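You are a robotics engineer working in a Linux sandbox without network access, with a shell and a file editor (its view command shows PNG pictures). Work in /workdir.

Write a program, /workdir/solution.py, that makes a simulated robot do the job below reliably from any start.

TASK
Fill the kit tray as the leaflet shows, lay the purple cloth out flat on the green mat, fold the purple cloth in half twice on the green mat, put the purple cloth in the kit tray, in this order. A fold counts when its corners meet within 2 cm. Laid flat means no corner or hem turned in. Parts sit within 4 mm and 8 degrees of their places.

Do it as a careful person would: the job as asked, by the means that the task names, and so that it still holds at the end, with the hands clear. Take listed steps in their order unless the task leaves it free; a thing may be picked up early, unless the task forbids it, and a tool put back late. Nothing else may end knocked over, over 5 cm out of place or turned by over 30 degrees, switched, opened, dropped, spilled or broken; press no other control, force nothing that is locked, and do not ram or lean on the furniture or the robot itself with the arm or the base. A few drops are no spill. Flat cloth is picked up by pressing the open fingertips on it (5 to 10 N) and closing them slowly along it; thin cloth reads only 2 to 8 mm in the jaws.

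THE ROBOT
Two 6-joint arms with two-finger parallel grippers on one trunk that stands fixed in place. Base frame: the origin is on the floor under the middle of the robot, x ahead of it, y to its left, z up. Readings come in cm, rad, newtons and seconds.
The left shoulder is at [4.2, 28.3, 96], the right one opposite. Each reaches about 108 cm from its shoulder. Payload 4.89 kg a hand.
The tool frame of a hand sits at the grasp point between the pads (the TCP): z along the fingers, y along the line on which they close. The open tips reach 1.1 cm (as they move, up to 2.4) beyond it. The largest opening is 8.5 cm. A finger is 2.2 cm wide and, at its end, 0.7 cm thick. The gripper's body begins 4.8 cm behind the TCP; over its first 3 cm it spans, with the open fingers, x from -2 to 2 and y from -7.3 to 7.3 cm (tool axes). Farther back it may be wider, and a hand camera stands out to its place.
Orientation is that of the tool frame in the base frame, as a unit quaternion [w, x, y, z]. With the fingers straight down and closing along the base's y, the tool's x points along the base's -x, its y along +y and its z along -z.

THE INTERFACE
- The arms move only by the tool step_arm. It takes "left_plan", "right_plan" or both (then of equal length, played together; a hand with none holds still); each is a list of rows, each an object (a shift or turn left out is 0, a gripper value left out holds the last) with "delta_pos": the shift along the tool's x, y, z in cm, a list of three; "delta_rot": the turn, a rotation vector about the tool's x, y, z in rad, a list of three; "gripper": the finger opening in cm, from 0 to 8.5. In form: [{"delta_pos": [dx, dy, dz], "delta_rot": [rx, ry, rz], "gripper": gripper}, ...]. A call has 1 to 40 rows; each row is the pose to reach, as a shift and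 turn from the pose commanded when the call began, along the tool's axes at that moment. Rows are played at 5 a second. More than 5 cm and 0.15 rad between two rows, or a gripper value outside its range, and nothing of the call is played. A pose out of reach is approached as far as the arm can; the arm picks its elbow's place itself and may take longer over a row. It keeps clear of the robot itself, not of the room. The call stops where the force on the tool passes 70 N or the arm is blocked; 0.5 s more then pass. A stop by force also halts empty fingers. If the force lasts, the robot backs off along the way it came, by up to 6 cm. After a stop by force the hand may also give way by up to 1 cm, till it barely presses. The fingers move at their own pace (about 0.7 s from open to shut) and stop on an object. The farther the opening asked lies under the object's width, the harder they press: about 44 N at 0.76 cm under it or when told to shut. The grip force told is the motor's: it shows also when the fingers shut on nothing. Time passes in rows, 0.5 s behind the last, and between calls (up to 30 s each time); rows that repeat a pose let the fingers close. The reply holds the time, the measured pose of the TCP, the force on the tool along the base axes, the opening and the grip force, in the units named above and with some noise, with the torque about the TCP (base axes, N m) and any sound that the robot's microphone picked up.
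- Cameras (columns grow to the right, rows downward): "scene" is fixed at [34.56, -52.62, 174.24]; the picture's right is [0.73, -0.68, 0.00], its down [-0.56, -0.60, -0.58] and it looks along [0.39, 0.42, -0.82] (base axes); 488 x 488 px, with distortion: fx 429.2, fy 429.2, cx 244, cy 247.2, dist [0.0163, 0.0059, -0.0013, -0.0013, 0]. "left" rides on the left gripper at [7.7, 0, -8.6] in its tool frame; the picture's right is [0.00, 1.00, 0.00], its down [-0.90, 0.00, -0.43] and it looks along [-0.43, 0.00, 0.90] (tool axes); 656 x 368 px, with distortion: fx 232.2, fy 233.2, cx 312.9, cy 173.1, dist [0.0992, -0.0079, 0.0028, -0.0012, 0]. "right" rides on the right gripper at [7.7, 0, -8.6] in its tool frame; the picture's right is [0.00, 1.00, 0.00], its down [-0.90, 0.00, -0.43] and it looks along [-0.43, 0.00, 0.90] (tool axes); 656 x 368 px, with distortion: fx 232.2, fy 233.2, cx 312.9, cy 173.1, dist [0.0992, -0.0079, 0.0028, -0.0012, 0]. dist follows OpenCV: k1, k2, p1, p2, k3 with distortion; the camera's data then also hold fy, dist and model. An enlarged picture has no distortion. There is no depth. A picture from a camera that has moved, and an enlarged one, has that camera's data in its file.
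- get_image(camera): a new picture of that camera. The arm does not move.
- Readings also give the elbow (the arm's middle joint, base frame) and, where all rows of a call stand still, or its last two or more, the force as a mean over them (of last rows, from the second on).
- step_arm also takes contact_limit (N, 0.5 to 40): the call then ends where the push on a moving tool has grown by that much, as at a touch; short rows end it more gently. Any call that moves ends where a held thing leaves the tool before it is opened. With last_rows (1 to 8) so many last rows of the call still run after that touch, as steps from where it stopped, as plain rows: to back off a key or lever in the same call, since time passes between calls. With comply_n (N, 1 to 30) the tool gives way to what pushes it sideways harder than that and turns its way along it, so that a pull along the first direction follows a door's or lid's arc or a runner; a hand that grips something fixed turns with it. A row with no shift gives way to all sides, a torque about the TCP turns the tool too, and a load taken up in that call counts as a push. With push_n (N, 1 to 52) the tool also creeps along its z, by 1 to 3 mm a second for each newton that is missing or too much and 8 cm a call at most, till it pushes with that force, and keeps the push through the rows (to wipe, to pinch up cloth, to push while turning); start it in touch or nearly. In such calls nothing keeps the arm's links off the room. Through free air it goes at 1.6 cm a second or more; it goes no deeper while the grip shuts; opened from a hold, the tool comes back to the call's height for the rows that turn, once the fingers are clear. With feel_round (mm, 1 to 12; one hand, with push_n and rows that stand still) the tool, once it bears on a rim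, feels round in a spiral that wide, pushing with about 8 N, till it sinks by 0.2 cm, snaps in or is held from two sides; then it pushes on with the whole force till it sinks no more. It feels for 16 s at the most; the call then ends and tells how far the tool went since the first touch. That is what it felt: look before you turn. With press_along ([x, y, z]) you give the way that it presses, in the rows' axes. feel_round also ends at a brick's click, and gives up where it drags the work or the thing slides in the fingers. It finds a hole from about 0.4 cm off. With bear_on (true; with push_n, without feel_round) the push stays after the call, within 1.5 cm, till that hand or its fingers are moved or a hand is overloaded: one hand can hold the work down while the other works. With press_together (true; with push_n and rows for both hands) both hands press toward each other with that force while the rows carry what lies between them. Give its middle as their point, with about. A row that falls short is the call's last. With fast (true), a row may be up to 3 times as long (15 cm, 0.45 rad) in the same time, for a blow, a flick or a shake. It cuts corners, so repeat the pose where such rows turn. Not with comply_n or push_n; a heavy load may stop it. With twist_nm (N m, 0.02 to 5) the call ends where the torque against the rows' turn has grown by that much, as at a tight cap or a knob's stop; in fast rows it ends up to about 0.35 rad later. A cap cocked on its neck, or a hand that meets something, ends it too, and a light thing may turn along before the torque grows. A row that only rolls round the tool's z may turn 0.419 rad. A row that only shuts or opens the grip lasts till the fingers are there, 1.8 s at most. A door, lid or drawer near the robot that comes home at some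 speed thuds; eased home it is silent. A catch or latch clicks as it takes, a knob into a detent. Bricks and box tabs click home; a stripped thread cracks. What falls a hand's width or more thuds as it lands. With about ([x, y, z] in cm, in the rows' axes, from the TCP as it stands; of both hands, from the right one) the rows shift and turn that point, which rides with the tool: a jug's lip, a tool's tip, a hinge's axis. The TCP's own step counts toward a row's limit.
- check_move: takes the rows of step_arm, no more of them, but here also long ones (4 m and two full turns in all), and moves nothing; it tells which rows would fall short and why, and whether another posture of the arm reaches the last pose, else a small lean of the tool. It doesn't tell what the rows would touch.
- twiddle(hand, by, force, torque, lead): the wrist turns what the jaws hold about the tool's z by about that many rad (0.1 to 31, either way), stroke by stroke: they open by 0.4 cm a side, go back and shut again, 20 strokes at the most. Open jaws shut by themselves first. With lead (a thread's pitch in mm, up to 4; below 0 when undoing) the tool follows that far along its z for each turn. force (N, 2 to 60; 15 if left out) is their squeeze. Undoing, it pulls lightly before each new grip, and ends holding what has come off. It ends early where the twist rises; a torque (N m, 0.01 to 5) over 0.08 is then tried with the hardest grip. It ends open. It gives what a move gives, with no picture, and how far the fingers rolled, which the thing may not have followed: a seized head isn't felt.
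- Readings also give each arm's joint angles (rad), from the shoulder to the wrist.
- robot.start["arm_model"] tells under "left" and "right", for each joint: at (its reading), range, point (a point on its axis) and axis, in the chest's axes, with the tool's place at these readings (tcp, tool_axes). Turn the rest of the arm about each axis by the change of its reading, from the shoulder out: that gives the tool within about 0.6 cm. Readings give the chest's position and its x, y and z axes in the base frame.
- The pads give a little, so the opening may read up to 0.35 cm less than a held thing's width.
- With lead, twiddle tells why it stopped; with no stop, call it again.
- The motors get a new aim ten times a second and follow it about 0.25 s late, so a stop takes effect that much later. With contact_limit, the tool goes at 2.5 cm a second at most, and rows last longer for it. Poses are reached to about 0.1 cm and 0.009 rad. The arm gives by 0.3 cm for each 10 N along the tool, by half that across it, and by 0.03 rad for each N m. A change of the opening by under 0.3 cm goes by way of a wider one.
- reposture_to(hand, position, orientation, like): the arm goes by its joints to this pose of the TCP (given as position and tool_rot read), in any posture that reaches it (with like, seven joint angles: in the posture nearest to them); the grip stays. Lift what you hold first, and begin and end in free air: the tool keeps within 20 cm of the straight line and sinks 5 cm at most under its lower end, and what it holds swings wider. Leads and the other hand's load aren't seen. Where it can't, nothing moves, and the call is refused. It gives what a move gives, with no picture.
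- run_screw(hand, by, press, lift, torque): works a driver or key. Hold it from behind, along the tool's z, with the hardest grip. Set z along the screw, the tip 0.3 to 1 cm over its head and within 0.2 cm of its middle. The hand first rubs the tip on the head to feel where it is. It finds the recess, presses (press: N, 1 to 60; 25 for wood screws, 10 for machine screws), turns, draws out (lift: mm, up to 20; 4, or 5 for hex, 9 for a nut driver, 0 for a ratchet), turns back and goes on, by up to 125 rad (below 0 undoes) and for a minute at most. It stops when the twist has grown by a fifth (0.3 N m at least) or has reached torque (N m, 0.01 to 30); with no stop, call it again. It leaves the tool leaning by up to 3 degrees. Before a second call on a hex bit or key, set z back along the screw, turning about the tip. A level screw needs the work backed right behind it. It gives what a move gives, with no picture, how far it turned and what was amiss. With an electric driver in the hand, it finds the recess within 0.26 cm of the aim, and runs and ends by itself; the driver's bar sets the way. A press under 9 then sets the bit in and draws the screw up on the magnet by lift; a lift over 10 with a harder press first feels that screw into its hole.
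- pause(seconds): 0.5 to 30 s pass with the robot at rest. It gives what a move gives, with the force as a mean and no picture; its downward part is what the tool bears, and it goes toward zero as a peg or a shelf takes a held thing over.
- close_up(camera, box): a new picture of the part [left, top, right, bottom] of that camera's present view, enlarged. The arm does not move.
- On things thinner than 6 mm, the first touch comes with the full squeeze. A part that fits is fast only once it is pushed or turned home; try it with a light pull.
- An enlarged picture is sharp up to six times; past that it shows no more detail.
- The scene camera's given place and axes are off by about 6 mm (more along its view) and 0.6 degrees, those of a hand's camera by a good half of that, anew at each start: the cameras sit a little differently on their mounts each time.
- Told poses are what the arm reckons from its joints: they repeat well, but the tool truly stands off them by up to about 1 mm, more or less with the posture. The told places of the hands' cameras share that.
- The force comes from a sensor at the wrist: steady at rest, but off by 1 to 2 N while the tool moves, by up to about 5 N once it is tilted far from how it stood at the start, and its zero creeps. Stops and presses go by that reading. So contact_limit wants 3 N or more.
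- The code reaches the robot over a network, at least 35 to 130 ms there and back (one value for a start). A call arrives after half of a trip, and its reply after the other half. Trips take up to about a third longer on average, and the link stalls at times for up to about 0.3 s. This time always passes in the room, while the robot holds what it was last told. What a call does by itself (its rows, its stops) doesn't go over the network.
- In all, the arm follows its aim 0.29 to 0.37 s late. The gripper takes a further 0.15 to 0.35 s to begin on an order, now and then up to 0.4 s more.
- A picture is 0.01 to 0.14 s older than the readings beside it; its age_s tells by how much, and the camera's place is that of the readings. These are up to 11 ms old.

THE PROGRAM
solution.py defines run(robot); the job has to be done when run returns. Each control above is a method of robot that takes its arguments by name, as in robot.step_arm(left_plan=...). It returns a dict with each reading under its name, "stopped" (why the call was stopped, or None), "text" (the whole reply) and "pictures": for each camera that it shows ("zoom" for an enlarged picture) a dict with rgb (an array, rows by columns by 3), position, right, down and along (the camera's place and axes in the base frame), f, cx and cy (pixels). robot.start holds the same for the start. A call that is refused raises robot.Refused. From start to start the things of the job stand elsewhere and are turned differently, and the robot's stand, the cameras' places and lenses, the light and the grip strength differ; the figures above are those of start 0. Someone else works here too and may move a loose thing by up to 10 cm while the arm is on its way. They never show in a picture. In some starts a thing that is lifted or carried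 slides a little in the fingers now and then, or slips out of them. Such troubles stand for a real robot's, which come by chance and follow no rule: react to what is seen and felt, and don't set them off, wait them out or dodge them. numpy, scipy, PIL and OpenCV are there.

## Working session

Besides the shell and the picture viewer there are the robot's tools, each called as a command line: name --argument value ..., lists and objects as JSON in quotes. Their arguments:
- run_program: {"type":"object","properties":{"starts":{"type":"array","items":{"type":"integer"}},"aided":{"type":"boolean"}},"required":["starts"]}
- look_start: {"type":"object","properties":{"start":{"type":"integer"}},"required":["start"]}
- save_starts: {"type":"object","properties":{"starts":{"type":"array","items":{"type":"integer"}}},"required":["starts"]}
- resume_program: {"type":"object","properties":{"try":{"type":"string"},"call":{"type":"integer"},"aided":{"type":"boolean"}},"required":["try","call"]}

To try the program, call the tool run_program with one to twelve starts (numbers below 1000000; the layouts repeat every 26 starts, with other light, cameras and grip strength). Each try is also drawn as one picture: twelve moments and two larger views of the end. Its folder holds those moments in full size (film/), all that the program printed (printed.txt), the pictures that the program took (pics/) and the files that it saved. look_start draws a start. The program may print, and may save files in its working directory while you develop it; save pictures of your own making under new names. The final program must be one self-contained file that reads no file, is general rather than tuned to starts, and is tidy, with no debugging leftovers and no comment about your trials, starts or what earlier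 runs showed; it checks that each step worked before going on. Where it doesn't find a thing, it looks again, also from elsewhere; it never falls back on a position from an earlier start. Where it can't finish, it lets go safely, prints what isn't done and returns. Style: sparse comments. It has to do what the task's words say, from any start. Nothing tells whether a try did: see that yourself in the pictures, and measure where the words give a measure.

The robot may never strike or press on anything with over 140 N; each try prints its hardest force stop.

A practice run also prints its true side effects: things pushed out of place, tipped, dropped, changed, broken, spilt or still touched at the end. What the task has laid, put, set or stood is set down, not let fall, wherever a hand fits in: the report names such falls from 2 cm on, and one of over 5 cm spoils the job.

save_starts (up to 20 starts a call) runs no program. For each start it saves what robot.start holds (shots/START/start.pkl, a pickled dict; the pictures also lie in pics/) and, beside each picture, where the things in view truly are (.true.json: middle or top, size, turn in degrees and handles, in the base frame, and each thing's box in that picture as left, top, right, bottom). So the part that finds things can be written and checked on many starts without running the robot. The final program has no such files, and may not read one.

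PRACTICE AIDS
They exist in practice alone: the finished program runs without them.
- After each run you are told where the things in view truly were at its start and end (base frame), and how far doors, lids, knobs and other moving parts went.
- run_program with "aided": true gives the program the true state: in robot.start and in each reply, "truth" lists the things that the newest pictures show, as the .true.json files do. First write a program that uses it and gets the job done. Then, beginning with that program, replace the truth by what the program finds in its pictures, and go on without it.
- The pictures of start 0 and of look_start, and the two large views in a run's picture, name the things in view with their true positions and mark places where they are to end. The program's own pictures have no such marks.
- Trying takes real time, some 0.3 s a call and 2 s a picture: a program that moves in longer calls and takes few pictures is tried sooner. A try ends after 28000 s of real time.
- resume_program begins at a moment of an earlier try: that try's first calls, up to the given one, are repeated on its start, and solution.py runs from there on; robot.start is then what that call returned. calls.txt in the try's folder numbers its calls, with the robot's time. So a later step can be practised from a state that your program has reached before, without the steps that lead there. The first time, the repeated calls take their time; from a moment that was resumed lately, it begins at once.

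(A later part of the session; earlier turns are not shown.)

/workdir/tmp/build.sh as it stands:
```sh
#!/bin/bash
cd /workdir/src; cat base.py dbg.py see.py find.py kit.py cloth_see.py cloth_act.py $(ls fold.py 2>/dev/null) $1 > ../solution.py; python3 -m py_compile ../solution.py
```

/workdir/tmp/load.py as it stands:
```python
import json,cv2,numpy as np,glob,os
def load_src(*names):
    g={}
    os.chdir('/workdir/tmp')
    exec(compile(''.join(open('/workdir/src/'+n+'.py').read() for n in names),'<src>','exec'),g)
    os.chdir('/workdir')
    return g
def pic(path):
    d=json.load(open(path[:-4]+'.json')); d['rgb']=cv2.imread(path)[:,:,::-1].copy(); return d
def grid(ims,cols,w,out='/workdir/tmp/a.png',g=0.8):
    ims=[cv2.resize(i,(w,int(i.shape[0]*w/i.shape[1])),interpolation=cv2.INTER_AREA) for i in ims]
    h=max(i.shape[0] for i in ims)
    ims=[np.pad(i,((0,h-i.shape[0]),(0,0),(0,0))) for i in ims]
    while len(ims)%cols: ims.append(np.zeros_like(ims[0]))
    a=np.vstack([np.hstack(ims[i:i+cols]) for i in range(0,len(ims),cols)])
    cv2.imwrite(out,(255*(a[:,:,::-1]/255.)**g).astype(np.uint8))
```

```bash
cd /workdir; cat src/cloth_see.py; cat src/see.py
```

```text
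def purple_mask(rgb):
    r, g, b = np.moveaxis(smooth(rgb) + 4, -1, 0)
    mask = cv2.morphologyEx(((b > 1.19 * g) & (r > g) & (b - g > 8)).astype(np.uint8), cv2.MORPH_OPEN, np.ones((3, 3), np.uint8))
    return cv2.morphologyEx(mask, cv2.MORPH_CLOSE, np.ones((3, 3), np.uint8))


class Outline:
    """The cloth's outline on the table, counter-clockwise, with its salient points."""

    def __init__(self, points):
        if cv2.contourArea(points.astype(np.float32), oriented=True) < 0:
            points = points[::-1]
        run = np.concatenate([[0], np.cumsum(np.linalg.norm(np.diff(points, axis=0, append=points[:1]), axis=1))])
        even = np.arange(0, run[-1], 0.1)
        self.points = np.column_stack([np.interp(even, run[:-1], points[:, k], period=run[-1]) for k in (0, 1)])
        contour = self.points.astype(np.float32)
        moments = cv2.moments(contour)
        self.area = moments["m00"]
        self.centre = np.array([moments["m10"], moments["m01"]]) / self.area
        self.tips = self.find_tips()

    def find_tips(self):
        def sides(span):
            back, ahead = np.roll(self.points, span, 0) - self.points, np.roll(self.points, -span, 0) - self.points
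            return np.arctan2(ahead[:, 1], ahead[:, 0]), np.arctan2(back[:, 1], back[:, 0])

        def opening(span):
            ahead, back = sides(span)
            return (back - ahead) % (2 * np.pi)

        wide, close = opening(40), opening(12)
        sharp = 0.6 * wide + 0.4 * close
        tips = []
        for i in np.flatnonzero((sharp == minimum_filter1d(sharp, 71, mode="wrap")) & (sharp < 2.65)):
            tips.append(SimpleNamespace(index=i, point=self.points[i], angle=wide[i], close=close[i], inward=heading(sides(40)[0][i] + wide[i] / 2)[:2]))
        return tips

    def between(self, first, second):
        """How far the outline from one tip to the next lies outside their chord, point by point."""
        part = np.roll(self.points, -first.index, 0)[:(second.index - first.index) % len(self.points)]
        along = unit(second.point - first.point)
        return (part - first.point) @ np.array([along[1], -along[0]])

    def straight_run(self, tip, way):
        """A place shortly before the end of the straight side that leaves a tip, or None if it is short."""
        order = (tip.index + way * np.arange(min(320, len(self.points) // 2))) % len(self.points)
        part, count = self.points[order], 30
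        for count in range(30, len(part), 5):
            along = unit(part[count] - part[10])
            if np.abs((part[10:count] - part[10]) @ np.array([along[1], -along[0]])).max() > 0.8:
                break
        if count < 160:
            return None
        along = way * unit(part[count - 25] - part[count - 60])
        return SimpleNamespace(index=order[count - 35], point=part[count - 35], inward=np.array([-along[1], along[0]]))

    def inside(self, point):
        return cv2.pointPolygonTest(self.points.astype(np.float32), (float(point[0]), float(point[1])), True)

    def quad(self):
        """Corners of the four straight sides that fit best, and the outline's largest step off them."""
        corners = cv2.boxPoints(cv2.minAreaRect(self.points.astype(np.float32))).astype(float)
        if cv2.contourArea(corners.astype(np.float32), oriented=True) < 0:
            corners = corners[::-1]
        for _ in range(3):
            along = np.array([unit(v) for v in np.roll(corners, -1, 0) - corners])
            off = np.abs(np.einsum("nkj,kj->nk", self.points[:, None] - corners, along[:, ::-1] * [1, -1]))
            lines = []
            for k in range(4):
                near = self.points[off.argmin(1) == k]
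                if len(near) < 20:
                    return corners, np.inf
                lines.append(cv2.fitLine(near.astype(np.float32), cv2.DIST_HUBER, 0.2, 0.01, 0.01).ravel().astype(float))
            for k in range(4):
                a, b = lines[k - 1], lines[k]
                steps = np.linalg.lstsq(np.column_stack([a[:2], -b[:2]]), b[2:] - a[2:], rcond=None)[0]
                corners[k] = a[2:] + steps[0] * a[:2]
        return corners, off.min(1).max()

    def sides(self):
        corners = self.quad()[0]
        return np.linalg.norm(corners - np.roll(corners, 1, 0), axis=1)

    def flaws(self):
        """For each corner of the quad, how far the outline near it strays from the straight sides."""
        corners = self.quad()[0]
        across = np.array([unit(v) for v in np.roll(corners, -1, 0) - corners])[:, ::-1] * [1, -1]
        off = np.abs(np.einsum("nkj,kj->nk", self.points[:, None] - corners, across)).min(1)
        apart = np.linalg.norm(self.points[:, None] - corners, axis=-1)
        return np.array([max(off[apart.argmin(1) == k].max(initial=0), 0.7 * apart[:, k].min()) for k in range(4)])


def corner_shades(camera, outline, level):
    """For each corner of the quad, how dark a line a raised or turned-over tip draws near it."""
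    corners, shades = outline.quad()[0], []
    steps = np.stack(np.meshgrid(*[np.arange(0, 6, 0.15)] * 2), -1).reshape(-1, 2)
    for k in range(4):
        points = corners[k] + steps @ [unit(corners[k - 1] - corners[k]), unit(corners[(k + 1) % 4] - corners[k])]
        inside = np.array([outline.inside(point) > 0.25 for point in points])
        near = inside & (np.linalg.norm(steps, axis=1) < 4.2)
        grey = np.nan_to_num(sample(camera.image, camera.project(np.column_stack([points, np.full(len(points), level)]))[None]))[0].mean(-1)
        shades.append(1 - np.percentile(grey[near], 3) / max(np.median(grey[inside]), 1) if near.sum() > 10 else 0.0)
    return np.array(shades)


def cloth_outline(camera, level):
    mask = purple_mask(camera.rgb)
    contours = cv2.findContours(mask, cv2.RETR_EXTERNAL, cv2.CHAIN_APPROX_NONE)[0]
    if not contours:
        return None
    pixels = max(contours, key=cv2.contourArea)[:, 0].astype(float)
    if len(pixels) < 60:
        return None
    outline = Outline(camera.on_level(gaussian_filter1d(pixels, 1.2, axis=0, mode="wrap"), level)[:, :2])
    outline.camera = camera
    return outline if outline.area > 30 else None


MAT_SIZE = np.array([36.0, 36.0, 0.2])
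TABLE_RGB = np.array([122.0, 100.0, 70.0])


def smooth(rgb, sigma=1.0):
    return cv2.GaussianBlur(rgb.astype(np.float32), (0, 0), sigma)


def tints(rgb):
    """Red and blue against green, as logarithms, and green itself."""
    r, g, b = np.moveaxis(np.asarray(rgb, float) + 4, -1, 0)
    return np.log(r / g), np.log(b / g), g


def is_mat(rgb):
    red, blue, _ = tints(rgb)
    return (red < -0.22) & (blue < -0.08) & (blue > -0.55)


def is_table(rgb):
    red, blue, _ = tints(rgb)
    return (red > 0.04) & (red < 0.42) & (blue < -0.17) & (blue > -0.62)


def white_balance(rgb):
    """Gains that give the table its usual colour."""
    image = smooth(rgb[:rgb.shape[0] // 2], 2)
    red, blue, _ = tints(image)
    table = (red > 0.04) & (red < 0.45) & (blue < red - 0.38) & (blue > red - 0.75)
    return TABLE_RGB / np.median(image[table], 0) if table.sum() > 500 else np.ones(3)


def sample(image, pixels):
    pixels = np.clip(pixels, -9, 9999).astype(np.float32)
    return cv2.remap(image, pixels[..., 0], pixels[..., 1], cv2.INTER_LINEAR, borderValue=(np.nan,) * 3)


def colours_at(camera, points):
    """The colours at points, and whether each is in view past the open fingers."""
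    colours, local = sample(camera.image, camera.project(points)), (points - camera.position) @ camera.axes
    across, down = np.abs(local[..., 0]) / np.maximum(local[..., 2], 1e-3), local[..., 1] / np.maximum(local[..., 2], 1e-3)
    free = (down < 0.14) | ((across < 0.3) & (down < 0.6)) | (across > 0.3 + 1.75 * down)
    return np.nan_to_num(colours), free & np.isfinite(colours).all(-1) & (across < 1.5)


class Place:
    """Where a thing is: the middle of its foot and its axes, or for a level thing its yaw."""

    def __init__(self, foot, axes=0.0):
        self.foot, self.axes = np.array(foot, float), axes if np.ndim(axes) else turn(axes * UP)
        self.yaw, self.upright = angle_of(self.axes[:, 0]), self.axes[2, 2] > 0.7

    def __call__(self, points):
        return self.foot + np.asarray(points, float) @ self.axes.T

    def local(self, points):
        return (np.asarray(points, float) - self.foot) @ self.axes

    def changed(self, shift, twist=(0, 0, 0)):
        return Place(self.foot + shift, turn(twist) @ self.axes)


def box_corners(size):
    return np.array([[x, y, z] for z in (0, 1) for x, y in ((-0.5, -0.5), (0.5, -0.5), (0.5, 0.5), (-0.5, 0.5))]) * size


def box_edges(size, spacing=0.5):
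    """For an eye in the box's frame: points of its silhouette, their tangents and ways out."""
    def edges(eye):
        corners, lines = box_corners(size), []
        facing = [np.cross(corners[k] - corners[k - 1 & 3], UP) @ (eye - corners[k]) > 0 for k in range(4)]
        for k in range(4):
            first, last = corners[[k - 1 & 3, k]] + size[2] * UP * (not facing[k])
            count = int(np.linalg.norm(last - first) / spacing)
            lines.append(np.column_stack([np.linspace(first, last, count + 2)[1:-1], np.tile(unit(last - first), (count, 1))]))
        return np.vstack(lines)
    return edges


def find_edges(camera, place, edges, span, slope, sides=None):
    """Local points, picture normals and the pixels at which their edges are seen within span (cm)."""
    lines = edges(place.local(camera.position))
    points = place(lines[:, :3])
    pixels = camera.project(points)
    along = camera.project(place(lines[:, :3] + 0.05 * lines[:, 3:])) - pixels
    normals = along[:, ::-1] * [-1, 1] / np.maximum(np.linalg.norm(along, axis=1, keepdims=True), 1e-9)
    reach = max(2.0, span * camera.matrix[0, 0] / np.linalg.norm(place.foot - camera.position))
    steps = np.arange(-reach - 4, reach + 4.01, 0.5)
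    profiles = sample(camera.image, pixels[:, None] + steps[:, None] * normals[:, None])
    seen = np.isfinite(profiles).all((1, 2)) & ((points - camera.position) @ camera.axes[:, 2] > 3)
    strength = slope(gaussian_filter1d(np.nan_to_num(profiles), 1.6, axis=1, order=1))
    rows, best = np.arange(len(pixels)), strength[:, 8:-8].argmax(1) + 8
    before, peak, after = (strength[rows, best + k] for k in (-1, 0, 1))
    offsets = steps[best] + 0.25 * (before - after) / np.minimum(before - 2 * peak + after, -1e-6)
    seen &= (peak > 1.0) & (peak >= before) & (peak >= after)
    if sides is not None:
        seen &= sides(np.nan_to_num(profiles[rows, best - 7]), np.nan_to_num(profiles[rows, best + 7]))
    return SimpleNamespace(points=lines[seen, :3], normals=normals[seen], pixels=(pixels + offsets[:, None] * normals)[seen], strength=peak[seen], tried=len(lines))


def misses(camera, place, found):
    return ((camera.project(place(found.points)) - found.pixels) * found.normals).sum(1)


def fit_place(cameras, place, edges, slope, loose=(2, 2, 0, 0, 0, 0.2), spans=(1.2, 0.5, 0.2), sides=None):
    """The place whose edges fit the pictures best; support tells the share of edges that were found there."""
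    start, loose = place, np.array(loose, float)
    change = np.zeros(6)
    for span in spans:
        found = [find_edges(camera, place, edges, span, slope, sides) for camera in cameras]
        scales = [np.linalg.norm(place.foot - camera.position) / camera.matrix[0, 0] for camera in cameras]

        def errors(values):
            moved = start.changed(*(values * loose).reshape(2, 3))
            return np.concatenate([scale * misses(camera, moved, seen) for camera, seen, scale in zip(cameras, found, scales)] + [0.02 * values])

        change = least_squares(errors, change, loss="cauchy", f_scale=0.15 * span).x
        place = start.changed(*(change * loose).reshape(2, 3))
    place.support = (np.abs(errors(change)[:-6]) < max(0.08, 0.7 * max(scales))).sum() / sum(seen.tried for seen in found)
    return place


def calibrate(views, mat):
    """The mat's place and each hand camera's error on its mount, from the mat's edges in views of (hand, camera)."""
    loose = np.array([5, 5, 5, 0.2] + ([0.35] * 3 + [0.007] * 3) * 2)
    edges, values = box_edges(MAT_SIZE, 0.7), np.zeros(16)

    def unpack(values):
        scaled = values * loose
        return mat.changed(scaled[:3], scaled[3] * UP), {"left": scaled[4:10], "right": scaled[10:]}

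    def errors(values):
        place, fixes = unpack(values)
        return np.concatenate([misses(camera.fixed(fixes[hand]), place, seen) for (hand, camera), seen in zip(views, found)] + [0.5 * values])

    for span, scale in ((2.2, 3.0), (1.0, 1.0), (0.4, 0.5)):
        place, fixes = unpack(values)
        found = [find_edges(camera.fixed(fixes[hand]), place, edges, span, lambda slope: slope @ [1, -0.8, 0], lambda inner, outer: is_mat(inner) & is_table(outer))
                 for hand, camera in views]
        values = least_squares(errors, values, loss="soft_l1", f_scale=scale).x
    place, fixes = unpack(values)
    place.error, place.count = np.median(np.abs(errors(values))), sum(len(seen.points) for seen in found)
    return place, fixes


class Map:
    """A level grid over the table, and pictures as seen on it from above."""

    def __init__(self, low, high, step=0.5):
        self.step = step
        self.points = np.stack(np.meshgrid(*[np.arange(first, last, step) for first, last in zip(low, high)], indexing="ij"), -1)

    def seen(self, camera, z):
        return colours_at(camera, np.concatenate([self.points, np.full(self.points.shape[:2] + (1,), z)], -1))

    def rectangle(self, camera, size, level, evidence):
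        """The likeliest place of a box, from evidence between -1 and 1 for each colour, with a score up to 1."""
        image, free = self.seen(camera, level + 0.65 * size[2])
        votes, half = (free * evidence(image)).astype(np.float32), np.ceil(np.linalg.norm(size[:2]) / 2 + 3)
        span = np.arange(-half, half + 0.01, self.step)
        grid, best = np.stack(np.meshgrid(span, span, indexing="ij"), -1), None
        for yaw in np.arange(0, np.pi, 0.06):
            beyond = (np.abs(grid @ turn(yaw * UP)[:2, :2]) - size[:2] / 2).max(-1)
            inner, ring = beyond < 0, (beyond > 0.5) & (beyond < 2.5)
            scores = cv2.filter2D(votes, -1, (0.6 * inner / inner.sum() - 0.4 * ring / ring.sum()).astype(np.float32), borderType=cv2.BORDER_CONSTANT)
            cell = np.unravel_index(scores.argmax(), scores.shape)
            if best is None or scores[cell] > best.score:
                best = Place(at(self.points[cell], level), yaw)
                best.score = scores[cell]
        return best


def guess_mat(camera):
    """The mat's rough place; its known size tells how far below the camera it lies."""
    mask = cv2.morphologyEx(is_mat(camera.image).astype(np.uint8), cv2.MORPH_OPEN, np.ones((3, 3), np.uint8))
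    contours = cv2.findContours(mask, cv2.RETR_EXTERNAL, cv2.CHAIN_APPROX_NONE)[0]
    if mask.sum() < 2000:
        return None
    corners = camera.on_level(max(contours, key=cv2.contourArea)[:, 0], camera.position[2] - 50)
    middle, sides, _ = cv2.minAreaRect(corners[:, :2].astype(np.float32))
    middle = camera.position + (at(middle, camera.position[2] - 50) - camera.position) * MAT_SIZE[0] / max(sides)
    mat = Map(middle[:2] - 32, middle[:2] + 32).rectangle(camera, MAT_SIZE, middle[2], lambda rgb: 1.0 * is_mat(rgb) - is_table(rgb))
    return Place(mat.foot, wrap(mat.yaw, np.pi / 2)) if mat.score > 0.5 else None


def table_edge(camera, mat):
    """How far ahead the table begins."""
    strip = Map(mat.foot[:2] - [45, 15], mat.foot[:2] + [-MAT_SIZE[0] / 2, 15], 0.25)
    image, free = strip.seen(camera, mat.foot[2])
    floor = (free & ~is_table(image) & ~is_mat(image)).mean(1) > 0.6
    floor = np.convolve(floor, np.ones(8), "full")[:len(floor)] == 8
    return strip.points[np.flatnonzero(floor)[-1] + 1, 0, 0] if floor[:-1].any() and not floor[-1] else mat.foot[0] - MAT_SIZE[0] / 2


def survey(body):
    """Find the mat and the table's edge, and learn each hand camera's colour cast and its error on its mount."""
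    mat = None
    for x, y in ((66, 22), (72, 8), (66, 36)):
        body.move({hand: [((x, y - 50 * (hand == "right"), 120), down_pose(0, 0.1), 8.5)] for hand in HANDS}, speed=24)
        views = []
        for hand in HANDS:
            camera = body.picture(hand)
            gains = white_balance(camera.rgb)
            body.gains[hand], camera.image = body.gains[hand] * gains, (camera.image * gains).astype(np.float32)
            views.append((hand, camera))
        mat = guess_mat(views[0][1]) or guess_mat(views[1][1])
        if mat is not None:
            break
    if mat is None:
        raise Stuck("the green mat was not found")
    body.go("right", REST["right"], down_pose(), speed=24)
    for hand in HANDS:
        for x, y, z, yaw, lean in ((-12, 2, 36, 0, 0.1), (-8, 0, 24, 1.4, 0), (-8, 0, 24, -1.4, 0), (-4, 0, 20, 0, 0.55), (-16, 0, 18, -0.4, -0.3), (-6, 0, 26, -2.3, 0.2)):
            body.go(hand, mat.foot + [x, OUTWARD[hand] * y, z], down_pose(OUTWARD[hand] * yaw, lean), speed=24)
            views.append((hand, body.picture(hand)))
        body.go(hand, REST[hand], down_pose(), speed=24)
    mat, body.fixes = calibrate(views, mat)
    if mat.count < 300 or mat.error > 1.0:
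        raise Stuck("the mat's edges were not made out")
    return mat, table_edge(views[0][1].fixed(body.fixes["left"]), mat)
```

```bash
cd /workdir; cat src/cloth_act.py
```

```text
SIDE, SLIDE_INSET = 29.5, 6.0
PINCH, THINNEST = 4.0, 0.145


def tip_goal(tip, rot, grip=None):
    return tip - tip_offset(rot), rot, grip


def bell(excess, width):
    return np.exp(-(max(excess, 0) / width) ** 2)


def side_middle(outline, angle):
    """The middle of the side that faces a heading."""
    corners = outline.quad()[0]
    middles = (corners + np.roll(corners, 1, 0)) / 2
    return middles[np.argmax((middles - corners.mean(0)) @ heading(angle)[:2])]


class ClothHands:
    """Looking at the cloth, pinching it up, carrying it and letting it go."""

    def __init__(self, kit):
        self.kit, self.body, self.mat, self.level, self.edge = kit, kit.body, kit.mat.foot[:2], kit.level + MAT_SIZE[2], kit.edge
        self.where, self.taken = self.mat + [0, 25], []
        self.random = np.random.default_rng(0)

    def tip(self, hand):
        return self.body.p(hand) + tip_offset(self.body.r(hand))

    def yaw(self, hand):
        return pose_angles(self.body.r(hand))[0]

    def carried(self, hand, tip, yaw):
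        reach = self.body.reach[hand]
        rot = reach.leaning(tip, yaw, ahead=TIP, spare=1.0)
        return tip_goal(tip, down_pose(yaw, 0.95, reach.bearing(tip)) if rot is None else rot)

    def clearance(self, goals):
        return gap(*[self.body.reach[hand].spheres(*goals[hand][:2]) for hand in HANDS])

    def withdraw(self):
        body = self.body
        low = [hand for hand in HANDS if self.tip(hand)[2] < self.level + 13]
        if low:
            body.move({hand: [self.carried(hand, at(self.tip(hand) - 4 * body.r(hand)[:, 2], self.level + 14), self.yaw(hand))[:1] + (None, None)] for hand in low}, speed=24)
        body.go("right", REST["right"], down_pose(), speed=24)

    def look(self, name="look"):
        body = self.body
        self.withdraw()
        outline = None
        for y in (None, None, -5, 45, 20):
            spot = np.array([self.mat[0] - 12, np.clip(self.where[1] if outline or y is None else y, -5, 45), self.level + 42])
            while not body.reach["left"].allows(spot, down_pose()):
                spot[0] -= 1
            body.go("left", spot, down_pose(), 8.5, speed=24)
            outline = cloth_outline(body.picture("left"), self.level + 0.1)
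            if outline is not None:
                self.where = outline.centre
                if abs(np.clip(self.where[1], -5, 45) - spot[1]) < 12:
                    break
        if outline is None:
            raise Stuck("the purple cloth was not found")
        return self.look_closely("left", outline, name)

    def look_closely(self, hand, outline, name):
        body = self.body
        camera = body.close_up(hand, np.column_stack([outline.points, np.full(len(outline.points), self.level)]), 14)
        outline = cloth_outline(camera, self.level + 0.1) or outline
        t = self.truth = truth(body, 'purple cloth')  #DBG
        self.picture = camera, outline, np.array([self.mat[0] - 2, outline.centre[1]])  #DBG
        q, off = outline.quad()  #DBG
        say(body, name, t['own_corners'], t['lies_open'], t['top_z'], 'area', round(outline.area), 'off', round(off, 2), 'sides', np.round(np.linalg.norm(q - np.roll(q, 1, 0), axis=1), 2).tolist(), 'flaws', np.round(outline.flaws(), 2).tolist(), hands=[])  #DBG
        return outline

    def note(self, name, marks=()):  #DBG
        save(name, draw_outline(*self.picture, marks=marks, own=self.truth['own_corners'], half=25))  #DBG

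    def pinch_poses(self, hand, point, ridge, offs=(0, 15, -15, 30, -30, 45, -45, 60, -60), splays=(0.0,)):
        """(cost, orientation) of the ways to pinch up a ridge that runs along a heading."""
        reach, tip, found = self.body.reach[hand], at(point, self.level), []
        for off in np.radians(offs):
            for yaw in (wrap(ridge + off), wrap(ridge + off + np.pi)):
                if abs(yaw) > 2.3:
                    continue
                ahead = yaw if np.cos(yaw - reach.bearing(tip)) > 0 else yaw + np.pi
                for splay in splays:
                    rot = reach.leaning(tip + 5 * UP, yaw, ahead + np.pi * (splay < 0), least=abs(splay), most=0.8, ahead=TIP, spare=1.0)
                    if rot is not None and reach.allows(tip - tip_offset(rot), rot) and self.kit.room(placed(hand_shape(4.5), tip - tip_offset(rot), rot)) > 0.3:
                        found.append((abs(off) + 1.5 * np.arccos(-rot[2, 2]), rot))
        return found

    def press(self, hands, force):
        body = self.body
        for hand in hands:
            free = body.force(hand)
            for _ in range(4):
                body.step(**{hand + "_plan": [{}] * 3}, push_n=force)
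                if (free - body.force(hand)) @ body.r(hand)[:, 2] > 0.55 * force:
                    break

    def come_down(self, grips, opening, height=0.6):
        """Bring the fingertips over their points; False if the way is barred."""
        goals = {hand: [tip_goal(at(point, self.level + z), rot, opening) for z in (10, 4)] for hand, (point, rot) in grips.items()}
        for hand in grips:
            if np.linalg.norm(self.tip(hand)[:2] - grips[hand][0]) < 4 and self.tip(hand)[2] < self.level + 10:
                goals[hand][0] = goals[hand][1]
        return not (self.body.move(goals, speed=24)
                    or self.body.move({hand: [tip_goal(at(point, self.level + height), rot)] for hand, (point, rot) in grips.items()}, speed=12))

    def pinch(self, grips):
        """Pinch the cloth up at (point, orientation) for each hand; False if the way down is barred."""
        body = self.body
        if not self.come_down(grips, PINCH):
            say(body, 'barred')  #DBG
            return False
        self.press(grips, 6)
        plans = {hand + "_plan": [{"gripper": PINCH * max(1 - i / 12, 0), "delta_pos": [0.03 * (i % 2) * (i < 12), 0, 0]} for i in range(1, 16)] for hand in grips}
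        if body.step(**plans, push_n=6):
            body.step(**{hand + "_plan": [{"gripper": 0.0}] for hand in grips})
        body.move({hand: [(body.p(hand) + 2 * UP, None, 0.0)] for hand in grips}, speed=6)
        say(body, 'pinched', [np.round(np.degrees([pose_angles(r)[0], np.arccos(-r[2, 2])])).tolist() for _, r in grips.values()], hands=grips)  #DBG
        return True

    def holding(self, hands=HANDS):
        return [hand for hand in hands if 0.03 < self.body.opening(hand) < 2.0]

    def pinch_firmly(self, grips, inwards):
        """Pinch, and where a hand holds less than a fold try again a little farther in."""
        thin, self.taken = list(grips), [point for point, _ in grips.values()]
        for deeper in (0, 0.7, 1.5):
            if not self.pinch({hand: (grips[hand][0] + deeper * inwards[hand], grips[hand][1]) for hand in thin}):
                return []
            thin = [hand for hand in thin if not THINNEST < self.body.opening(hand) < 2.0]
            if not thin:
                break
        return self.holding(grips)

    def carry(self, goals, **options):
        stopped = self.body.move(goals, **options)
        if stopped:  #DBG
            say(self.body, 'carry')  #DBG
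        if len(self.holding(goals)) < len(goals) or (stopped and "contact_limit" not in options):
            raise Slipped

    def let_go(self, hands, opening=4.5):
        body = self.body
        if hands:
            body.step(**{hand + "_plan": [{"gripper": opening}] for hand in hands})
            body.move({hand: [(body.p(hand) - 5 * body.r(hand)[:, 2], None, None)] for hand in hands}, speed=12)

    def draw_out(self, hand):
        """Hang the cloth from one hand and draw it out along the table."""
        side, x, lane = OUTWARD[hand], self.mat[0] - 3, self.mat[1] - (0 if hand == "left" else -6)
        yaw = np.clip(self.yaw(hand), -1.0, 1.0)
        start = self.tip(hand)
        path = [self.carried(hand, at(start, max(start[2], self.level + (20 if start[1] > self.mat[1] - 22 else 40))), self.yaw(hand))]
        path += [self.carried(hand, np.array([x, lane + side * y, self.level + z]), yaw) for y, z in ((-14, 44), (-15, 40), (-5, 32), (12, 12), (27, 1.5))]
        self.carry({hand: path}, speed=20)
        self.let_go([hand])
        self.where = np.array([x, lane + side * 10])

    def set_down(self):
        """After a mishap, put whatever still hangs from the hands back on the table."""
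        body, held = self.body, self.holding()
        say(body, 'set down', held)  #DBG
        if len(held) == 2:
            middle = (self.tip("left") + self.tip("right")) / 2
            body.move({hand: [(body.p(hand) + at(self.mat - [5, 0], z) - middle, None, None) for z in (max(middle[2], self.level + 5), self.level + 3)] for hand in held}, speed=15)
            return self.let_go(held)
        for hand in set(HANDS) - set(held):
            body.move({hand: [(body.p(hand) + 6 * UP, None, 4.5), (REST[hand], down_pose(), None)]}, speed=24)
        for hand in held:
            try:
                self.draw_out(hand)
            except Slipped:
                body.go(hand, *self.carried(hand, at(self.mat - [5, 0], self.level + 3), 0.0))
                self.let_go([hand])


class Spreader(ClothHands):
    """Opens the cloth out: whatever trails when it is drawn over the table is one of its corners."""

    def __init__(self, kit):
        super().__init__(kit)
        self.trail, self.released, self.failed = None, [], []
        self.best, self.stale, self.slides, self.rubs, self.misses = 0.0, 0, 0, [], 0

    def corner_chance(self, tip, outline):
        shape = bell(tip.angle - 1.70, 0.3) * bell(tip.close - 2.0, 0.4) * bell(1.4 - tip.angle, 0.4)
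        if self.trail is None:
            return 0.6 * shape
        depths = outline.points @ self.trail
        trailing = np.clip((-tip.inward @ self.trail - 0.4) / 0.25, 0, 1) * np.clip(((tip.point @ self.trail - depths.min()) / np.ptp(depths) - 0.4) / 0.2, 0, 1)
        return 0.55 * shape + 0.45 * trailing

    def doubt(self, point):
        return 0.6 * sum(np.linalg.norm(point - failed) < 4 for failed in self.failed)

    def usable_tips(self, outline):
        tips = [tip for tip in outline.tips if tip.point[0] > self.edge + 1.0 and (tip.point + 2.8 * tip.inward)[0] > self.edge + 2.5]
        for tip in tips:
            tip.chance, tip.grip = self.corner_chance(tip, outline), tip.point + 2.8 * tip.inward
        return tips

    def pairs(self, outline):
        """(worth, first, second) for the places, in counter-clockwise order, that may share a hem."""
        tips, found = self.usable_tips(outline), []
        couples = [(first, second) for first in tips for second in tips if first is not second]
        for tip in tips:
            for way in (1, -1):
                end = outline.straight_run(tip, way) if tip.chance > 0.4 else None
                if end is not None and end.point[0] > self.edge + 3:
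                    end.chance, end.grip = 0.0, end.point + 2.0 * end.inward
                    couples.append((tip, end)[::way])
        for first, second in couples:
            length, off = np.linalg.norm(second.point - first.point), outline.between(first, second)
            if length < 14 or off.max() > 4:
                continue
            straight, share = bell(np.abs(off).max() - 0.5, 1.2), min(length / SIDE, 1.0)
            worth = first.chance * second.chance * (1.7 * (1 - straight) + 3.0 * straight * bell(abs(length - SIDE + 0.2) - 1.2, 1.5))
            worth += max(first.chance, second.chance) * (0.4 + 0.9 * straight * share) + 0.4 * share
            worth -= 0.25 * max(length - SIDE - 2, 0) + 0.12 * off.max() + self.doubt(first.grip) + self.doubt(second.grip)
            if len(self.released) == 2 and all(min(np.linalg.norm(tip.grip - point) for point in self.released) < 7 for tip in (first, second)):
                worth -= 1.2
            found.append((worth + self.random.normal(0, 0.05), first, second))
        return sorted(found, key=lambda pair: -pair[0])

    def plan_pair(self, first, second):
        """The cheapest way to take two places with the two hands, or None."""
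        best = None
        for tips, way in (((second, first), 1), ((first, second), -1)):
            swing = wrap(np.pi / 2 - angle_of(tips[0].grip - tips[1].grip))
            if abs(swing) > 1.9:
                continue
            options = []
            for hand, tip in zip(HANDS, tips):
                poses = self.pinch_poses(hand, tip.grip, angle_of(tip.inward), splays=(0.0, 0.4, -0.4, 0.7))
                poses = [(cost + 0.5 * max(abs(pose_angles(rot)[0] + swing) - 0.8, 0), rot) for cost, rot in poses]
                options.append(sorted(poses, key=lambda pose: pose[0])[:14])
            half = np.linalg.norm(tips[0].grip - tips[1].grip) / 2
            for cost, rots in sorted(((a[0] + b[0], (a[1], b[1])) for a in options[0] for b in options[1]), key=lambda both: both[0]):
                grips = {hand: (tip.grip, rot) for hand, tip, rot in zip(HANDS, tips, rots)}
                yaws = np.clip([pose_angles(rot)[0] + swing for rot in rots], -2.0, 2.0)
                hanging = {hand: goals[0] for hand, goals in self.pair_path([(at(self.mat - [10, 0], self.level + 30), np.pi / 2, half, yaws)]).items()}
                if self.clearance({hand: tip_goal(at(point, self.level), rot) for hand, (point, rot) in grips.items()}) > 1.5 and self.clearance(hanging) > 0.5:
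                    cost += 0.4 * abs(swing) + 0.3 * (way < 0)
                    if best is None or cost < best.cost:
                        square = [wrap(-OUTWARD[hand] * np.pi * (2 + way) / 4 - angle_of(tip.inward) - swing) for hand, tip in zip(HANDS, tips)]
                        best = SimpleNamespace(cost=cost, grips=grips, way=way, yaws=yaws, square_yaws=np.clip(yaws + np.clip(square, -1.2, 1.2), -2.0, 2.0),
                                               inwards={hand: tip.inward for hand, tip in zip(HANDS, tips)})
                    break
        return best

    def pair_path(self, stations):
        """Both hands' goals for stations of (middle, heading to the left hand, half span, yaws)."""
        return {hand: [self.carried(hand, middle + OUTWARD[hand] * half * heading(angle), yaws[k]) for middle, angle, half, yaws in stations] for k, hand in enumerate(HANDS)}

    def pair_now(self):
        left, right = self.tip("left"), self.tip("right")
        return (left + right) / 2, np.pi / 2 + wrap(angle_of(left - right) - np.pi / 2), np.linalg.norm(left - right) / 2, np.array([self.yaw(hand) for hand in HANDS])

    def shake_out(self, outline):
        choices = []
        for tip in self.usable_tips(outline):
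            worth = 3 * tip.chance + np.linalg.norm(tip.point - outline.centre) / 10 - 2 * self.doubt(tip.grip) + self.random.normal(0, 0.1)
            for hand in HANDS:
                choices += [(0.4 * cost + 0.2 * abs(pose_angles(rot)[0]) + 0.5 * (hand == "right") - worth, hand, tip, rot)
                            for cost, rot in self.pinch_poses(hand, tip.grip, angle_of(tip.inward))]
        for point in [] if choices else 0.6 * outline.points[::20] + 0.4 * outline.centre:
            tip = SimpleNamespace(grip=point, inward=unit(outline.centre - point))
            if point[0] > self.edge + 2 and outline.inside(point) > 0:
                choices += [(cost + 2 * self.doubt(point) - 0.2 * outline.inside(point), hand, tip, rot) for hand in HANDS for cost, rot in self.pinch_poses(hand, point, 0.0, (0, 45, 90, -45))]
        if not choices:
            raise Stuck("the purple cloth is out of reach")
        _, hand, tip, rot = min(choices, key=lambda choice: choice[0])
        self.note('one', [tip.grip])  #DBG
        if hand == "right":
            self.body.go("left", REST["left"], down_pose(), speed=24)
        if not self.pinch_firmly({hand: (tip.grip, rot)}, {hand: tip.inward}):
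            self.failed.append(tip.grip)
            return self.let_go([hand])
        self.draw_out(hand)
        self.trail, self.released, self.failed = np.array([0.0, -OUTWARD[hand]]), [], []

    def spread(self, plan):
        """Lift the cloth by two places, draw it taut between them and pull it over the table."""
        body = self.body
        held = self.pinch_firmly(plan.grips, plan.inwards)
        if len(held) < 2:
            self.failed += [point for hand, (point, _) in plan.grips.items() if hand not in held]
            return self.let_go(HANDS)
        middle, angle, half, yaws = self.pair_now()
        half -= 0.3
        low, hang = middle + 5 * UP, at(self.mat - [10, 0], self.level + 32)
        goals = self.pair_path([(low + t * (hang - low), angle + t * (np.pi / 2 - angle), half, yaws + t * (plan.yaws - yaws)) for t in (0.33, 0.67, 1.0)])
        self.carry({hand: [(body.p(hand) + 5 * UP, None, None)] + goals[hand] for hand in HANDS}, speed=18)
        self.carry({hand: [(body.p(hand) + OUTWARD[hand] * (20 - half) * heading(np.pi / 2), None, None)] for hand in HANDS}, speed=2.5, contact_limit=4)
        half = self.pair_now()[2] - 0.4
        whole = 22.5 < 2 * half < 27
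        yaws = plan.square_yaws if whole else plan.yaws
        say(body, 'taut', round(half * 2, 1), truth(body, 'purple cloth')['own_corners'], hands=[])  #DBG

        def draw(path):
            goals = self.pair_path([(np.array([x, self.mat[1], self.level + z]), np.pi / 2, half, yaws) for x, z in path])
            if min(self.clearance(dict(zip(HANDS, both))) for both in zip(*goals.values())) < 0:
                say(body, 'too close', round(2 * half, 1))  #DBG
                self.let_go(["right"])
                raise Slipped
            self.carry(goals, speed=15)

        edge = self.edge
        if plan.way > 0:
            end = edge + 17 if whole else next((x for x in np.arange(edge + 34, edge + 17, -1) if self.both_reach(x, half, yaws)), edge + 17)
            draw([(edge - 4.5, 31), (edge - 4.5, 20), (edge + 4.5, 9), (edge + 12.5, 4), (end, 3)])
        else:
            far = next((x for x in np.arange(edge + 34, edge + 22, -1) if self.both_reach(x, half, yaws, 30, 0.95)), edge + 22)
            if whole:
                draw([(far, 31), (far - 1, 28), (far - 7, 24.5), (edge + 5, 3)])
            else:
                draw([(far - 6, 40), (far, 36), (far - 3, 29), (far - 9, 24.5), (far - 19, 15), (edge - 5, 4), (edge, 7), (edge + 8, 3)])
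        say(body, 'laid', plan.way, whole)  #DBG
        self.trail, self.released, self.failed = np.array([-plan.way, 0.0]), [self.tip(hand)[:2] for hand in HANDS], []
        self.let_go(HANDS, 5.0)
        self.where = self.mat

    def both_reach(self, x, half, yaws, height=3, most=0.65):
        return all(self.body.reach[hand].leaning(np.array([x, self.mat[1] + OUTWARD[hand] * half, self.level + height]), yaw, most=most, ahead=TIP, spare=1.0) is not None
                   for hand, yaw in zip(HANDS, yaws))

    def slide(self, start, ahead, end, new_ahead):
        """Pull the cloth along under one hand's pressed tips, turning a heading into another."""
        body, options = self.body, []
        for hand in HANDS:
            for turned in (0, np.pi):
                yaws, reach = wrap(ahead + turned) + np.array([0, wrap(new_ahead - ahead)]), body.reach[hand]
                back = np.pi * (np.cos(yaws[1] - reach.bearing(end)) < 0)
                for lean in np.arange(0, 0.9, 0.03):
                    rots = [down_pose(yaw, lean, yaw + back) for yaw in yaws]
                    if all(reach.allows(at(point, self.level + z) - tip_offset(rot), rot, 1.0) for point, rot in zip((start, end), rots) for z in (0, 4)):
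                        options.append((lean + 0.1 * abs(yaws[1]) + 0.05 * (hand == "right"), hand, rots))
                        break
        if not options:
            return
        _, hand, rots = min(options, key=lambda option: option[0])
        if hand == "right":
            body.go("left", REST["left"], down_pose(), speed=24)
        if self.come_down({hand: (start, rots[0])}, 8.0, 0.3):
            self.press([hand], 8)
            body.go(hand, body.p(hand) + at(end - start, 0) + tip_offset(rots[0]) - tip_offset(rots[1]), rots[1], speed=5, push_n=8)
            say(body, 'slid', np.round(end - start), round(np.degrees(np.arccos(-rots[0][2, 2]))), hands=[hand])  #DBG
            body.go(hand, body.p(hand) - 4 * body.r(hand)[:, 2], speed=10)
        self.released = [point + end - start for point in self.released]
        self.where = self.mat

    def centre_on_mat(self, first, second):
        """Slide the cloth by the hem between two corners, given counter-clockwise, to its place on the mat."""
        outward = angle_of(second - first) - np.pi / 2
        square, start = outward - wrap(outward, np.pi / 2), (first + second) / 2 - SLIDE_INSET * heading(outward)[:2]
        self.note('slide', [start])  #DBG
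        self.slide(start, outward, self.mat - [1.0, 0] + (SIDE / 2 - SLIDE_INSET) * heading(square)[:2], square)

    def pull_in(self, outline):
        """If the cloth hangs over the table's edge and its far side is no use, slide it on."""
        if outline.points[:, 0].min() > self.edge + 0.7:
            return False
        corners = [outline.points[np.argmax(outline.points @ [1, side])] for side in (-1, 1)]
        width, depth = np.linalg.norm(corners[0] - corners[1]), np.mean(corners, 0)[0] - self.edge
        square = abs(width - SIDE) < 1.5 and outline.area > 0.93 * width * min(depth, SIDE) and outline.quad()[1] < 2.5
        if width < 16 or depth > 31 or not (square or self.trail is None or self.trail[0] < 0):
            return False
        self.centre_on_mat(*corners)
        return True

    def on_mat(self, outline):
        return np.abs(outline.points - self.mat).max() < 17.6

    def recentre(self, outline):
        corners = outline.quad()[0]
        k = np.argmax([(corners[k - 1] + corners[k]) @ (self.mat - outline.centre) for k in range(4)])
        self.centre_on_mat(corners[k - 1], corners[k])

    def iron(self, pin, way):
        """Hold the cloth with one fingertip and wipe the other outward along a heading; the tool tilts so that the first bears more."""
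        body, openings = self.body, np.linspace(0.6, 6.6, 16)
        options = [(cost + 0.05 * (hand == "right"), hand, rot) for hand in HANDS for cost, rot in self.pinch_poses(hand, pin + 3 * heading(way)[:2], way + np.pi / 2, (0, 15, -15))]
        if not options:
            return
        _, hand, rot = min(options, key=lambda option: option[0])
        sign, rot = np.sign(rot[:, 1] @ heading(way)), turn(-0.035 * heading(way + np.pi / 2)) @ rot
        if hand == "right":
            body.go("left", REST["left"], down_pose(), speed=24)
        if self.come_down({hand: (pin, rot)}, openings[0], 0.3):
            self.press([hand], 6)
            rows = [{"gripper": float(width), "delta_pos": [0, float(sign * (width - openings[0]) / 2), float(tip_reach(openings[0]) - tip_reach(width))]} for width in openings[1:]]
            body.step(**{hand + "_plan": rows}, push_n=6)
            say(body, 'ironed', np.round(np.degrees([way, np.arccos(-rot[2, 2])])), hands=[hand])  #DBG
            body.go(hand, body.p(hand) - 4 * body.r(hand)[:, 2], speed=10)

    def untidy_corners(self, outline):
        """(quarter of the cloth, corner) of the corners that look amiss and have not been ironed yet."""
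        amiss = (outline.flaws() > 0.6) | (corner_shades(outline.camera, outline, self.level + 0.1) > 0.17)
        found = [(tuple(corner > outline.centre), corner) for corner in outline.quad()[0][amiss]]
        return [(quarter, corner) for quarter, corner in found if quarter not in self.rubs]

    def is_flat(self, outline):
        return outline.area > 0.95 * SIDE ** 2 and np.abs(outline.sides() - SIDE).max() < 1.2 and outline.flaws().max() < min(0.68 + 0.06 * self.misses, 0.95)

    def smooth_out(self, outline):
        """Draw a nearly flat cloth over the table's edge, so that what is turned in hangs out or trails, and iron its corners; False if that is no use."""
        corners, off = outline.quad()
        lengths = outline.sides()
        if outline.area < 0.78 * SIDE ** 2 or off > 3 or lengths.min() < 22 or lengths.max() > SIDE + 2:
            return False
        short = SIDE - lengths[np.argsort(np.abs(corners - np.roll(corners, 1, 0))[:, 0])[2:]].min()
        untidy = self.untidy_corners(outline) if outline.area > 0.93 * SIDE ** 2 else []
        log('   smooth', round(short, 1), np.round(outline.flaws(), 2), np.round(corner_shades(outline.camera, outline, self.level + 0.1), 2))  #DBG
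        if not self.is_flat(outline) and self.rubs.count("near") < 1 + (short > 1.2):
            self.rubs.append("near")
            way = angle_of(side_middle(outline, np.pi) - side_middle(outline, 0))
            self.slide(side_middle(outline, np.pi) - 7 * heading(way)[:2], way, np.array([self.edge + 2.5, self.mat[1]]), np.pi)
            self.trail = None
            log('   op NEAR')  #DBG
            return True
        for quarter, corner in untidy:
            self.rubs.append(quarter)
            way = angle_of(corner - outline.centre)
            self.iron(corner - 6.0 * heading(way)[:2], way)
            log('   op IRON')  #DBG
        self.misses += outline.area > 0.93 * SIDE ** 2 and not untidy
        return bool(untidy)

    def open_further(self, outline):
        """One step toward a flat cloth."""
        if self.slides < 2 and self.pull_in(outline):
            self.slides += 1
            return
        self.slides = 0
        if self.smooth_out(outline):
            return
        self.best, self.stale, self.rubs = max(self.best, outline.area), 0 if outline.area > self.best + 25 else self.stale + 1, []
        choice = None
        if self.stale < 4 and (self.trail is not None or outline.area > 0.6 * SIDE ** 2):
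            for worth, first, second in self.pairs(outline)[:6]:
                plan = self.plan_pair(first, second) if choice is None or worth > choice[0] else None
                log('   pair', round(worth, 2), np.round([first.chance, second.chance], 2), np.round(first.point), np.round(second.point), plan and round(plan.cost, 2))  #DBG
                if plan is not None and worth - 0.25 * plan.cost > (0.2 if choice is None else choice[0]):
                    choice = worth - 0.25 * plan.cost, plan
        if choice is None:
            self.best, self.stale = 0.0, 0
            self.shake_out(outline)
        else:
            self.note('two' + '-+'[choice[1].way > 0], [point for point, _ in choice[1].grips.values()])  #DBG
            self.spread(choice[1])
```

```bash
cd /workdir; cat tmp/t18.py; tmp/build.sh main.py; time python3 tmp/t18.py 2>&1 | cut -c1-200 | tail -60
```

```text
import sys,pickle; sys.path.insert(0,'/workdir/tmp')
from load import *
g=load_src('base','dbg','see','find','kit','cloth_see','cloth_act','fold'); globals().update(g)
st=pickle.load(open('shots/0/start.pkl','rb'))
class R:
    start=st
    def __init__(s): s.n=0
class FB(Body):
    def play(s,paths,**o):
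        paths=s.even(paths); n=max(len(r) for r in paths.values())
        for i in range(n):
            for h,rows in paths.items():
                p,r,gr=rows[i]
                if not s.reach[h].allows(p,r): s.bad.append(('reach',h,np.round(p)))
                q=Rotation.from_matrix(r).as_quat(); s.state[h+'_position']=p; s.state[h+'_tool_rot']=[q[3],*q[:3]]
            s.gap=min(s.gap,gap(*[s.reach[h].spheres(s.p(h),s.r(h)) for h in HANDS]))
            s.room=min(s.room,*[s.kit.room(s.reach[h].spheres(s.p(h),s.r(h))[8:]) for h in HANDS])
            if 'contact_limit' in o: break
    def step(s,**a): s.state.update(left_opening=0.3,right_opening=0.3,stopped=None)
g['save']=g['log']=lambda *a:None; g['zoom_at']=lambda *a:SimpleNamespace(rgb=0); g['say']=lambda *a,**k:None; g['truth']=lambda *a:{'own_corners':0}
Kit.locate=lambda s,n:s.places[n]
Folder.note=lambda *a:None
import plan
def rect(c,w,h,a=0.0):
    q=(box_corners(np.array([w,h,0]))[:4]@turn(a*UP).T)[:,:2]+c
    return Outline(np.vstack([np.linspace(q[k-1],q[k],50)[:-1] for k in range(4)]))
Folder.drawn_back=lambda *a:0.0
def fake_look(s,name=''):
    s.withdraw(); s.body.go('left',[s.mat[0]-18,s.mat[1],116],down_pose()); return s.next.pop(0)
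Folder.look=fake_look
_jp=Folder.jaw_pose
def jp(s,*a):
    r=_jp(s,*a); s.body.bad.append(round(float(np.arccos(-r[2,2])),2)); return r
Folder.jaw_pose=jp
for s in range(26):
    plan.out=[]; k=plan.layout(s); k.places['tray']=k.aside(k.places['tray'])
    for n in ('block',*PARTS): k.places[n]=k.target(n)
    b=FB(R()); b.bad=[]; b.kit=k; k.body=b; w=Folder(k); m=w.mat; res=[]; lane=np.clip(0,m[1]-8,m[1]+8); e=w.edge
    for step in range(5):
        b.gap=b.room=99; w.withdraw(); b.go('left',[m[0]-18,m[1],116],down_pose())
        if step==0: ok=w.fold_once(rect(m+[0,1],29.4,29.4,0.05))
        if step==1:
            w.next=[rect(np.array([e+18,lane]),29.5,14.7,0.03),rect(np.array([e+13.2,lane]),26.4,14.7,0.02)]
            ok=w.fold_again(rect(np.array([e+12,m[1]]),14.5,29.6,0.03))
        if step==2:
            w.next=[rect(np.array([e+5.8,lane]),11.65,14.7,0.02)]
            ok=w.stow(rect(np.array([e+19,lane]),14.8,14.8))
        if step==3:
            n0=len(b.bad); ok=[]
            for sx in (1,-1):
                for sy in (1,-1):
                    a=angle_of([sx,sy]); p=m+[-1,0]+14.7*np.array([sx,sy])-3*heading(a)[:2]
                    ok.append(round(min([c for h in HANDS for c,_ in w.pinch_poses(h,p,a+np.pi/2,(0,15,-15))]+[9]),1))
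        if step==4:
            w.centre_on_mat(np.array([e+25,m[1]-14.7]),np.array([e+25,m[1]+14.7])); ok=np.round(np.degrees(np.arccos(-b.r('left')[2,2])))
        w.withdraw(); res.append((ok,round(b.gap,1),round(b.room,1)))
    print(s,m,str(res).replace('np.float64',''),b.bad[:3])
0 [81.5 11.5] [(True, (11.4), (14.4)), (True, (3.2), (10.3)), (True, (28.1), (8.5)), ([(0.0), (0.4), (0.0), (0.0)], (39.9), (34.5)), ((0.0), (39.7), (31.3))] [1.2, 1.2, 1.2]
1 [81.5 -3.5] [(True, (11.4), (14.8)), (True, (3.2), (20.0)), (True, (25.3), (3.6)), ([(0.2), (0.0), (0.0), (0.0)], (25.3), (29.3)), ((0.0), (25.3), (22.6))] [1.2, 1.2, 1.2]
2 [81.5 11.5] [(True, (11.4), (16.1)), (True, (3.2), (11.3)), (True, (28.1), (3.6)), ([(0.0), (0.4), (0.0), (0.0)], (39.9), (29.1)), ((0.0), (39.7), (29.1))] [1.2, 1.2, 1.2]
3 [81.5  1.5] [(True, (11.4), (13.3)), (True, (3.2), (15.1)), (True, (28.3), (3.6)), ([(0.1), (0.1), (0.0), (0.0)], (30.1), (33.7)), ((7.0), (30.1), (29.7))] [1.2, 1.2, 1.2]
4 [81.5  6.5] [(True, (11.4), (13.5)), (True, (3.2), (11.7)), (True, (28.7), (3.6)), ([(0.0), (0.3), (0.0), (0.0)], (35.0), (30.8)), ((0.0), (34.8), (30.3))] [1.2, 1.2, 1.2]
5 [81.5 11.5] [(True, (11.4), (16.3)), (True, (3.2), (11.4)), (True, (28.1), (3.6)), ([(0.0), (0.4), (0.0), (0.0)], (39.9), (29.2)), ((0.0), (39.7), (29.2))] [1.2, 1.2, 1.2]
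6 [81.5  1.5] [(True, (11.4), (13.6)), (True, (3.2), (16.2)), (True, (28.3), (3.6)), ([(0.1), (0.1), (0.0), (0.0)], (30.1), (32.8)), ((7.0), (30.1), (30.5))] [1.2, 1.2, 1.2]
7 [81.5 11.5] [(True, (11.4), (15.7)), (True, (3.2), (11.5)), (True, (28.1), (3.6)), ([(0.0), (0.4), (0.0), (0.0)], (39.9), (28.4)), ((0.0), (39.7), (28.4))] [1.2, 1.2, 1.2]
8 [86.5 -3.5] [(True, (11.4), (14.9)), (True, (3.2), (19.0)), (True, (26.8), (3.6)), ([(0.5), (0.4), (0.0), (0.0)], (26.8), (31.3)), ((0.0), (26.8), (20.8))] [1.2, 1.2, 1.2]
9 [86.5 -3.5] [(True, (11.4), (13.0)), (True, (3.2), (19.9)), (True, (26.8), (3.6)), ([(0.5), (0.4), (0.0), (0.0)], (26.8), (35.9)), ((0.0), (26.8), (19.8))] [1.2, 1.2, 1.2]
10 [81.5 11.5] [(True, (11.4), (14.2)), (True, (3.2), (9.9)), (True, (28.1), (8.5)), ([(0.0), (0.4), (0.0), (0.0)], (39.9), (34.4)), ((0.0), (39.7), (31.1))] [1.2, 1.2, 1.2]
11 [81.5  6.5] [(True, (11.4), (13.1)), (True, (3.2), (13.1)), (True, (28.7), (8.5)), ([(0.0), (0.3), (0.0), (0.0)], (35.0), (34.7)), ((0.0), (34.8), (29.8))] [1.2, 1.2, 1.2]
12 [86.5 11.5] [(True, (12.4), (12.8)), (True, (3.2), (11.0)), (True, (29.0), (3.6)), ([(0.3), (0.7), (0.0), (0.0)], (41.0), (29.1)), ((9.0), (41.0), (29.1))] [1.2, 1.2, 1.2]
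13 [81.5  6.5] [(True, (11.4), (11.7)), (True, (3.2), (10.2)), (True, (28.7), (8.5)), ([(0.0), (0.3), (0.0), (0.0)], (35.0), (28.1)), ((0.0), (34.8), (28.1))] [1.2, 1.2, 1.2]
14 [81.5 -3.5] [(True, (11.4), (13.3)), (True, (3.2), (19.6)), (True, (25.3), (3.6)), ([(0.2), (0.0), (0.0), (0.0)], (25.3), (34.5)), ((0.0), (25.3), (22.1))] [1.2, 1.2, 1.2]
15 [81.5 11.5] [(True, (11.4), (14.6)), (True, (3.2), (11.1)), (True, (28.1), (3.6)), ([(0.0), (0.4), (0.0), (0.0)], (39.9), (29.3)), ((0.0), (39.7), (29.3))] [1.2, 1.2, 1.2]
16 [81.5 11.5] [(True, (11.4), (14.8)), (True, (3.2), (11.0)), (True, (28.1), (3.6)), ([(0.0), (0.4), (0.0), (0.0)], (39.9), (31.2)), ((0.0), (39.7), (31.1))] [1.2, 1.2, 1.2]
17 [81.5  6.5] [(True, (11.4), (12.7)), (True, (3.2), (13.9)), (True, (28.7), (3.6)), ([(0.0), (0.3), (0.0), (0.0)], (35.0), (27.6)), ((0.0), (34.8), (27.6))] [1.2, 1.2, 1.2]
18 [81.5 11.5] [(True, (11.4), (14.9)), (True, (3.2), (14.1)), (True, (28.1), (8.5)), ([(0.0), (0.4), (0.0), (0.0)], (39.9), (34.6)), ((0.0), (39.7), (31.8))] [1.2, 1.2, 1.2]
19 [81.5  1.5] [(True, (11.4), (14.0)), (True, (3.2), (16.9)), (True, (28.3), (3.6)), ([(0.1), (0.1), (0.0), (0.0)], (30.1), (32.8)), ((7.0), (30.1), (30.8))] [1.2, 1.2, 1.2]
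20 [81.5  1.5] [(True, (11.4), (14.1)), (True, (3.2), (13.3)), (True, (28.3), (8.5)), ([(0.1), (0.1), (0.0), (0.0)], (30.1), (34.6)), ((7.0), (30.1), (29.7))] [1.2, 1.2, 1.2]
21 [81.5 16.5] [(True, (11.4), (17.3)), (True, (3.2), (15.4)), (True, (23.3), (3.6)), ([(0.0), (0.5), (0.0), (0.0)], (44.7), (27.3)), ((0.0), (44.5), (27.3))] [1.2, 1.2, 1.2]
22 [81.5  6.5] [(True, (11.4), (14.2)), (True, (3.2), (14.0)), (True, (28.7), (8.5)), ([(0.0), (0.3), (0.0), (0.0)], (35.0), (34.9)), ((0.0), (34.8), (31.0))] [1.2, 1.2, 1.2]
23 [81.5 16.5] [(True, (11.4), (18.3)), (True, (3.2), (16.0)), (True, (23.3), (3.6)), ([(0.0), (0.5), (0.0), (0.0)], (44.7), (29.6)), ((0.0), (44.5), (29.6))] [1.2, 1.2, 1.2]
24 [86.5 16.5] [(True, (15.9), (13.1)), (True, (3.2), (12.7)), (True, (24.3), (8.5)), ([(0.2), (0.9), (0.0), (0.0)], (45.7), (35.8)), ((5.0), (45.7), (35.8))] [1.2, 1.2, 1.2]
25 [86.5 11.5] [(True, (12.4), (13.6)), (True, (3.2), (11.6)), (True, (29.0), (3.6)), ([(0.3), (0.7), (0.0), (0.0)], (41.0), (31.6)), ((9.0), (41.0), (31.6))] [1.2, 1.2, 1.2]
real	0m21.433s
user	0m21.424s
sys	0m0.098s
```

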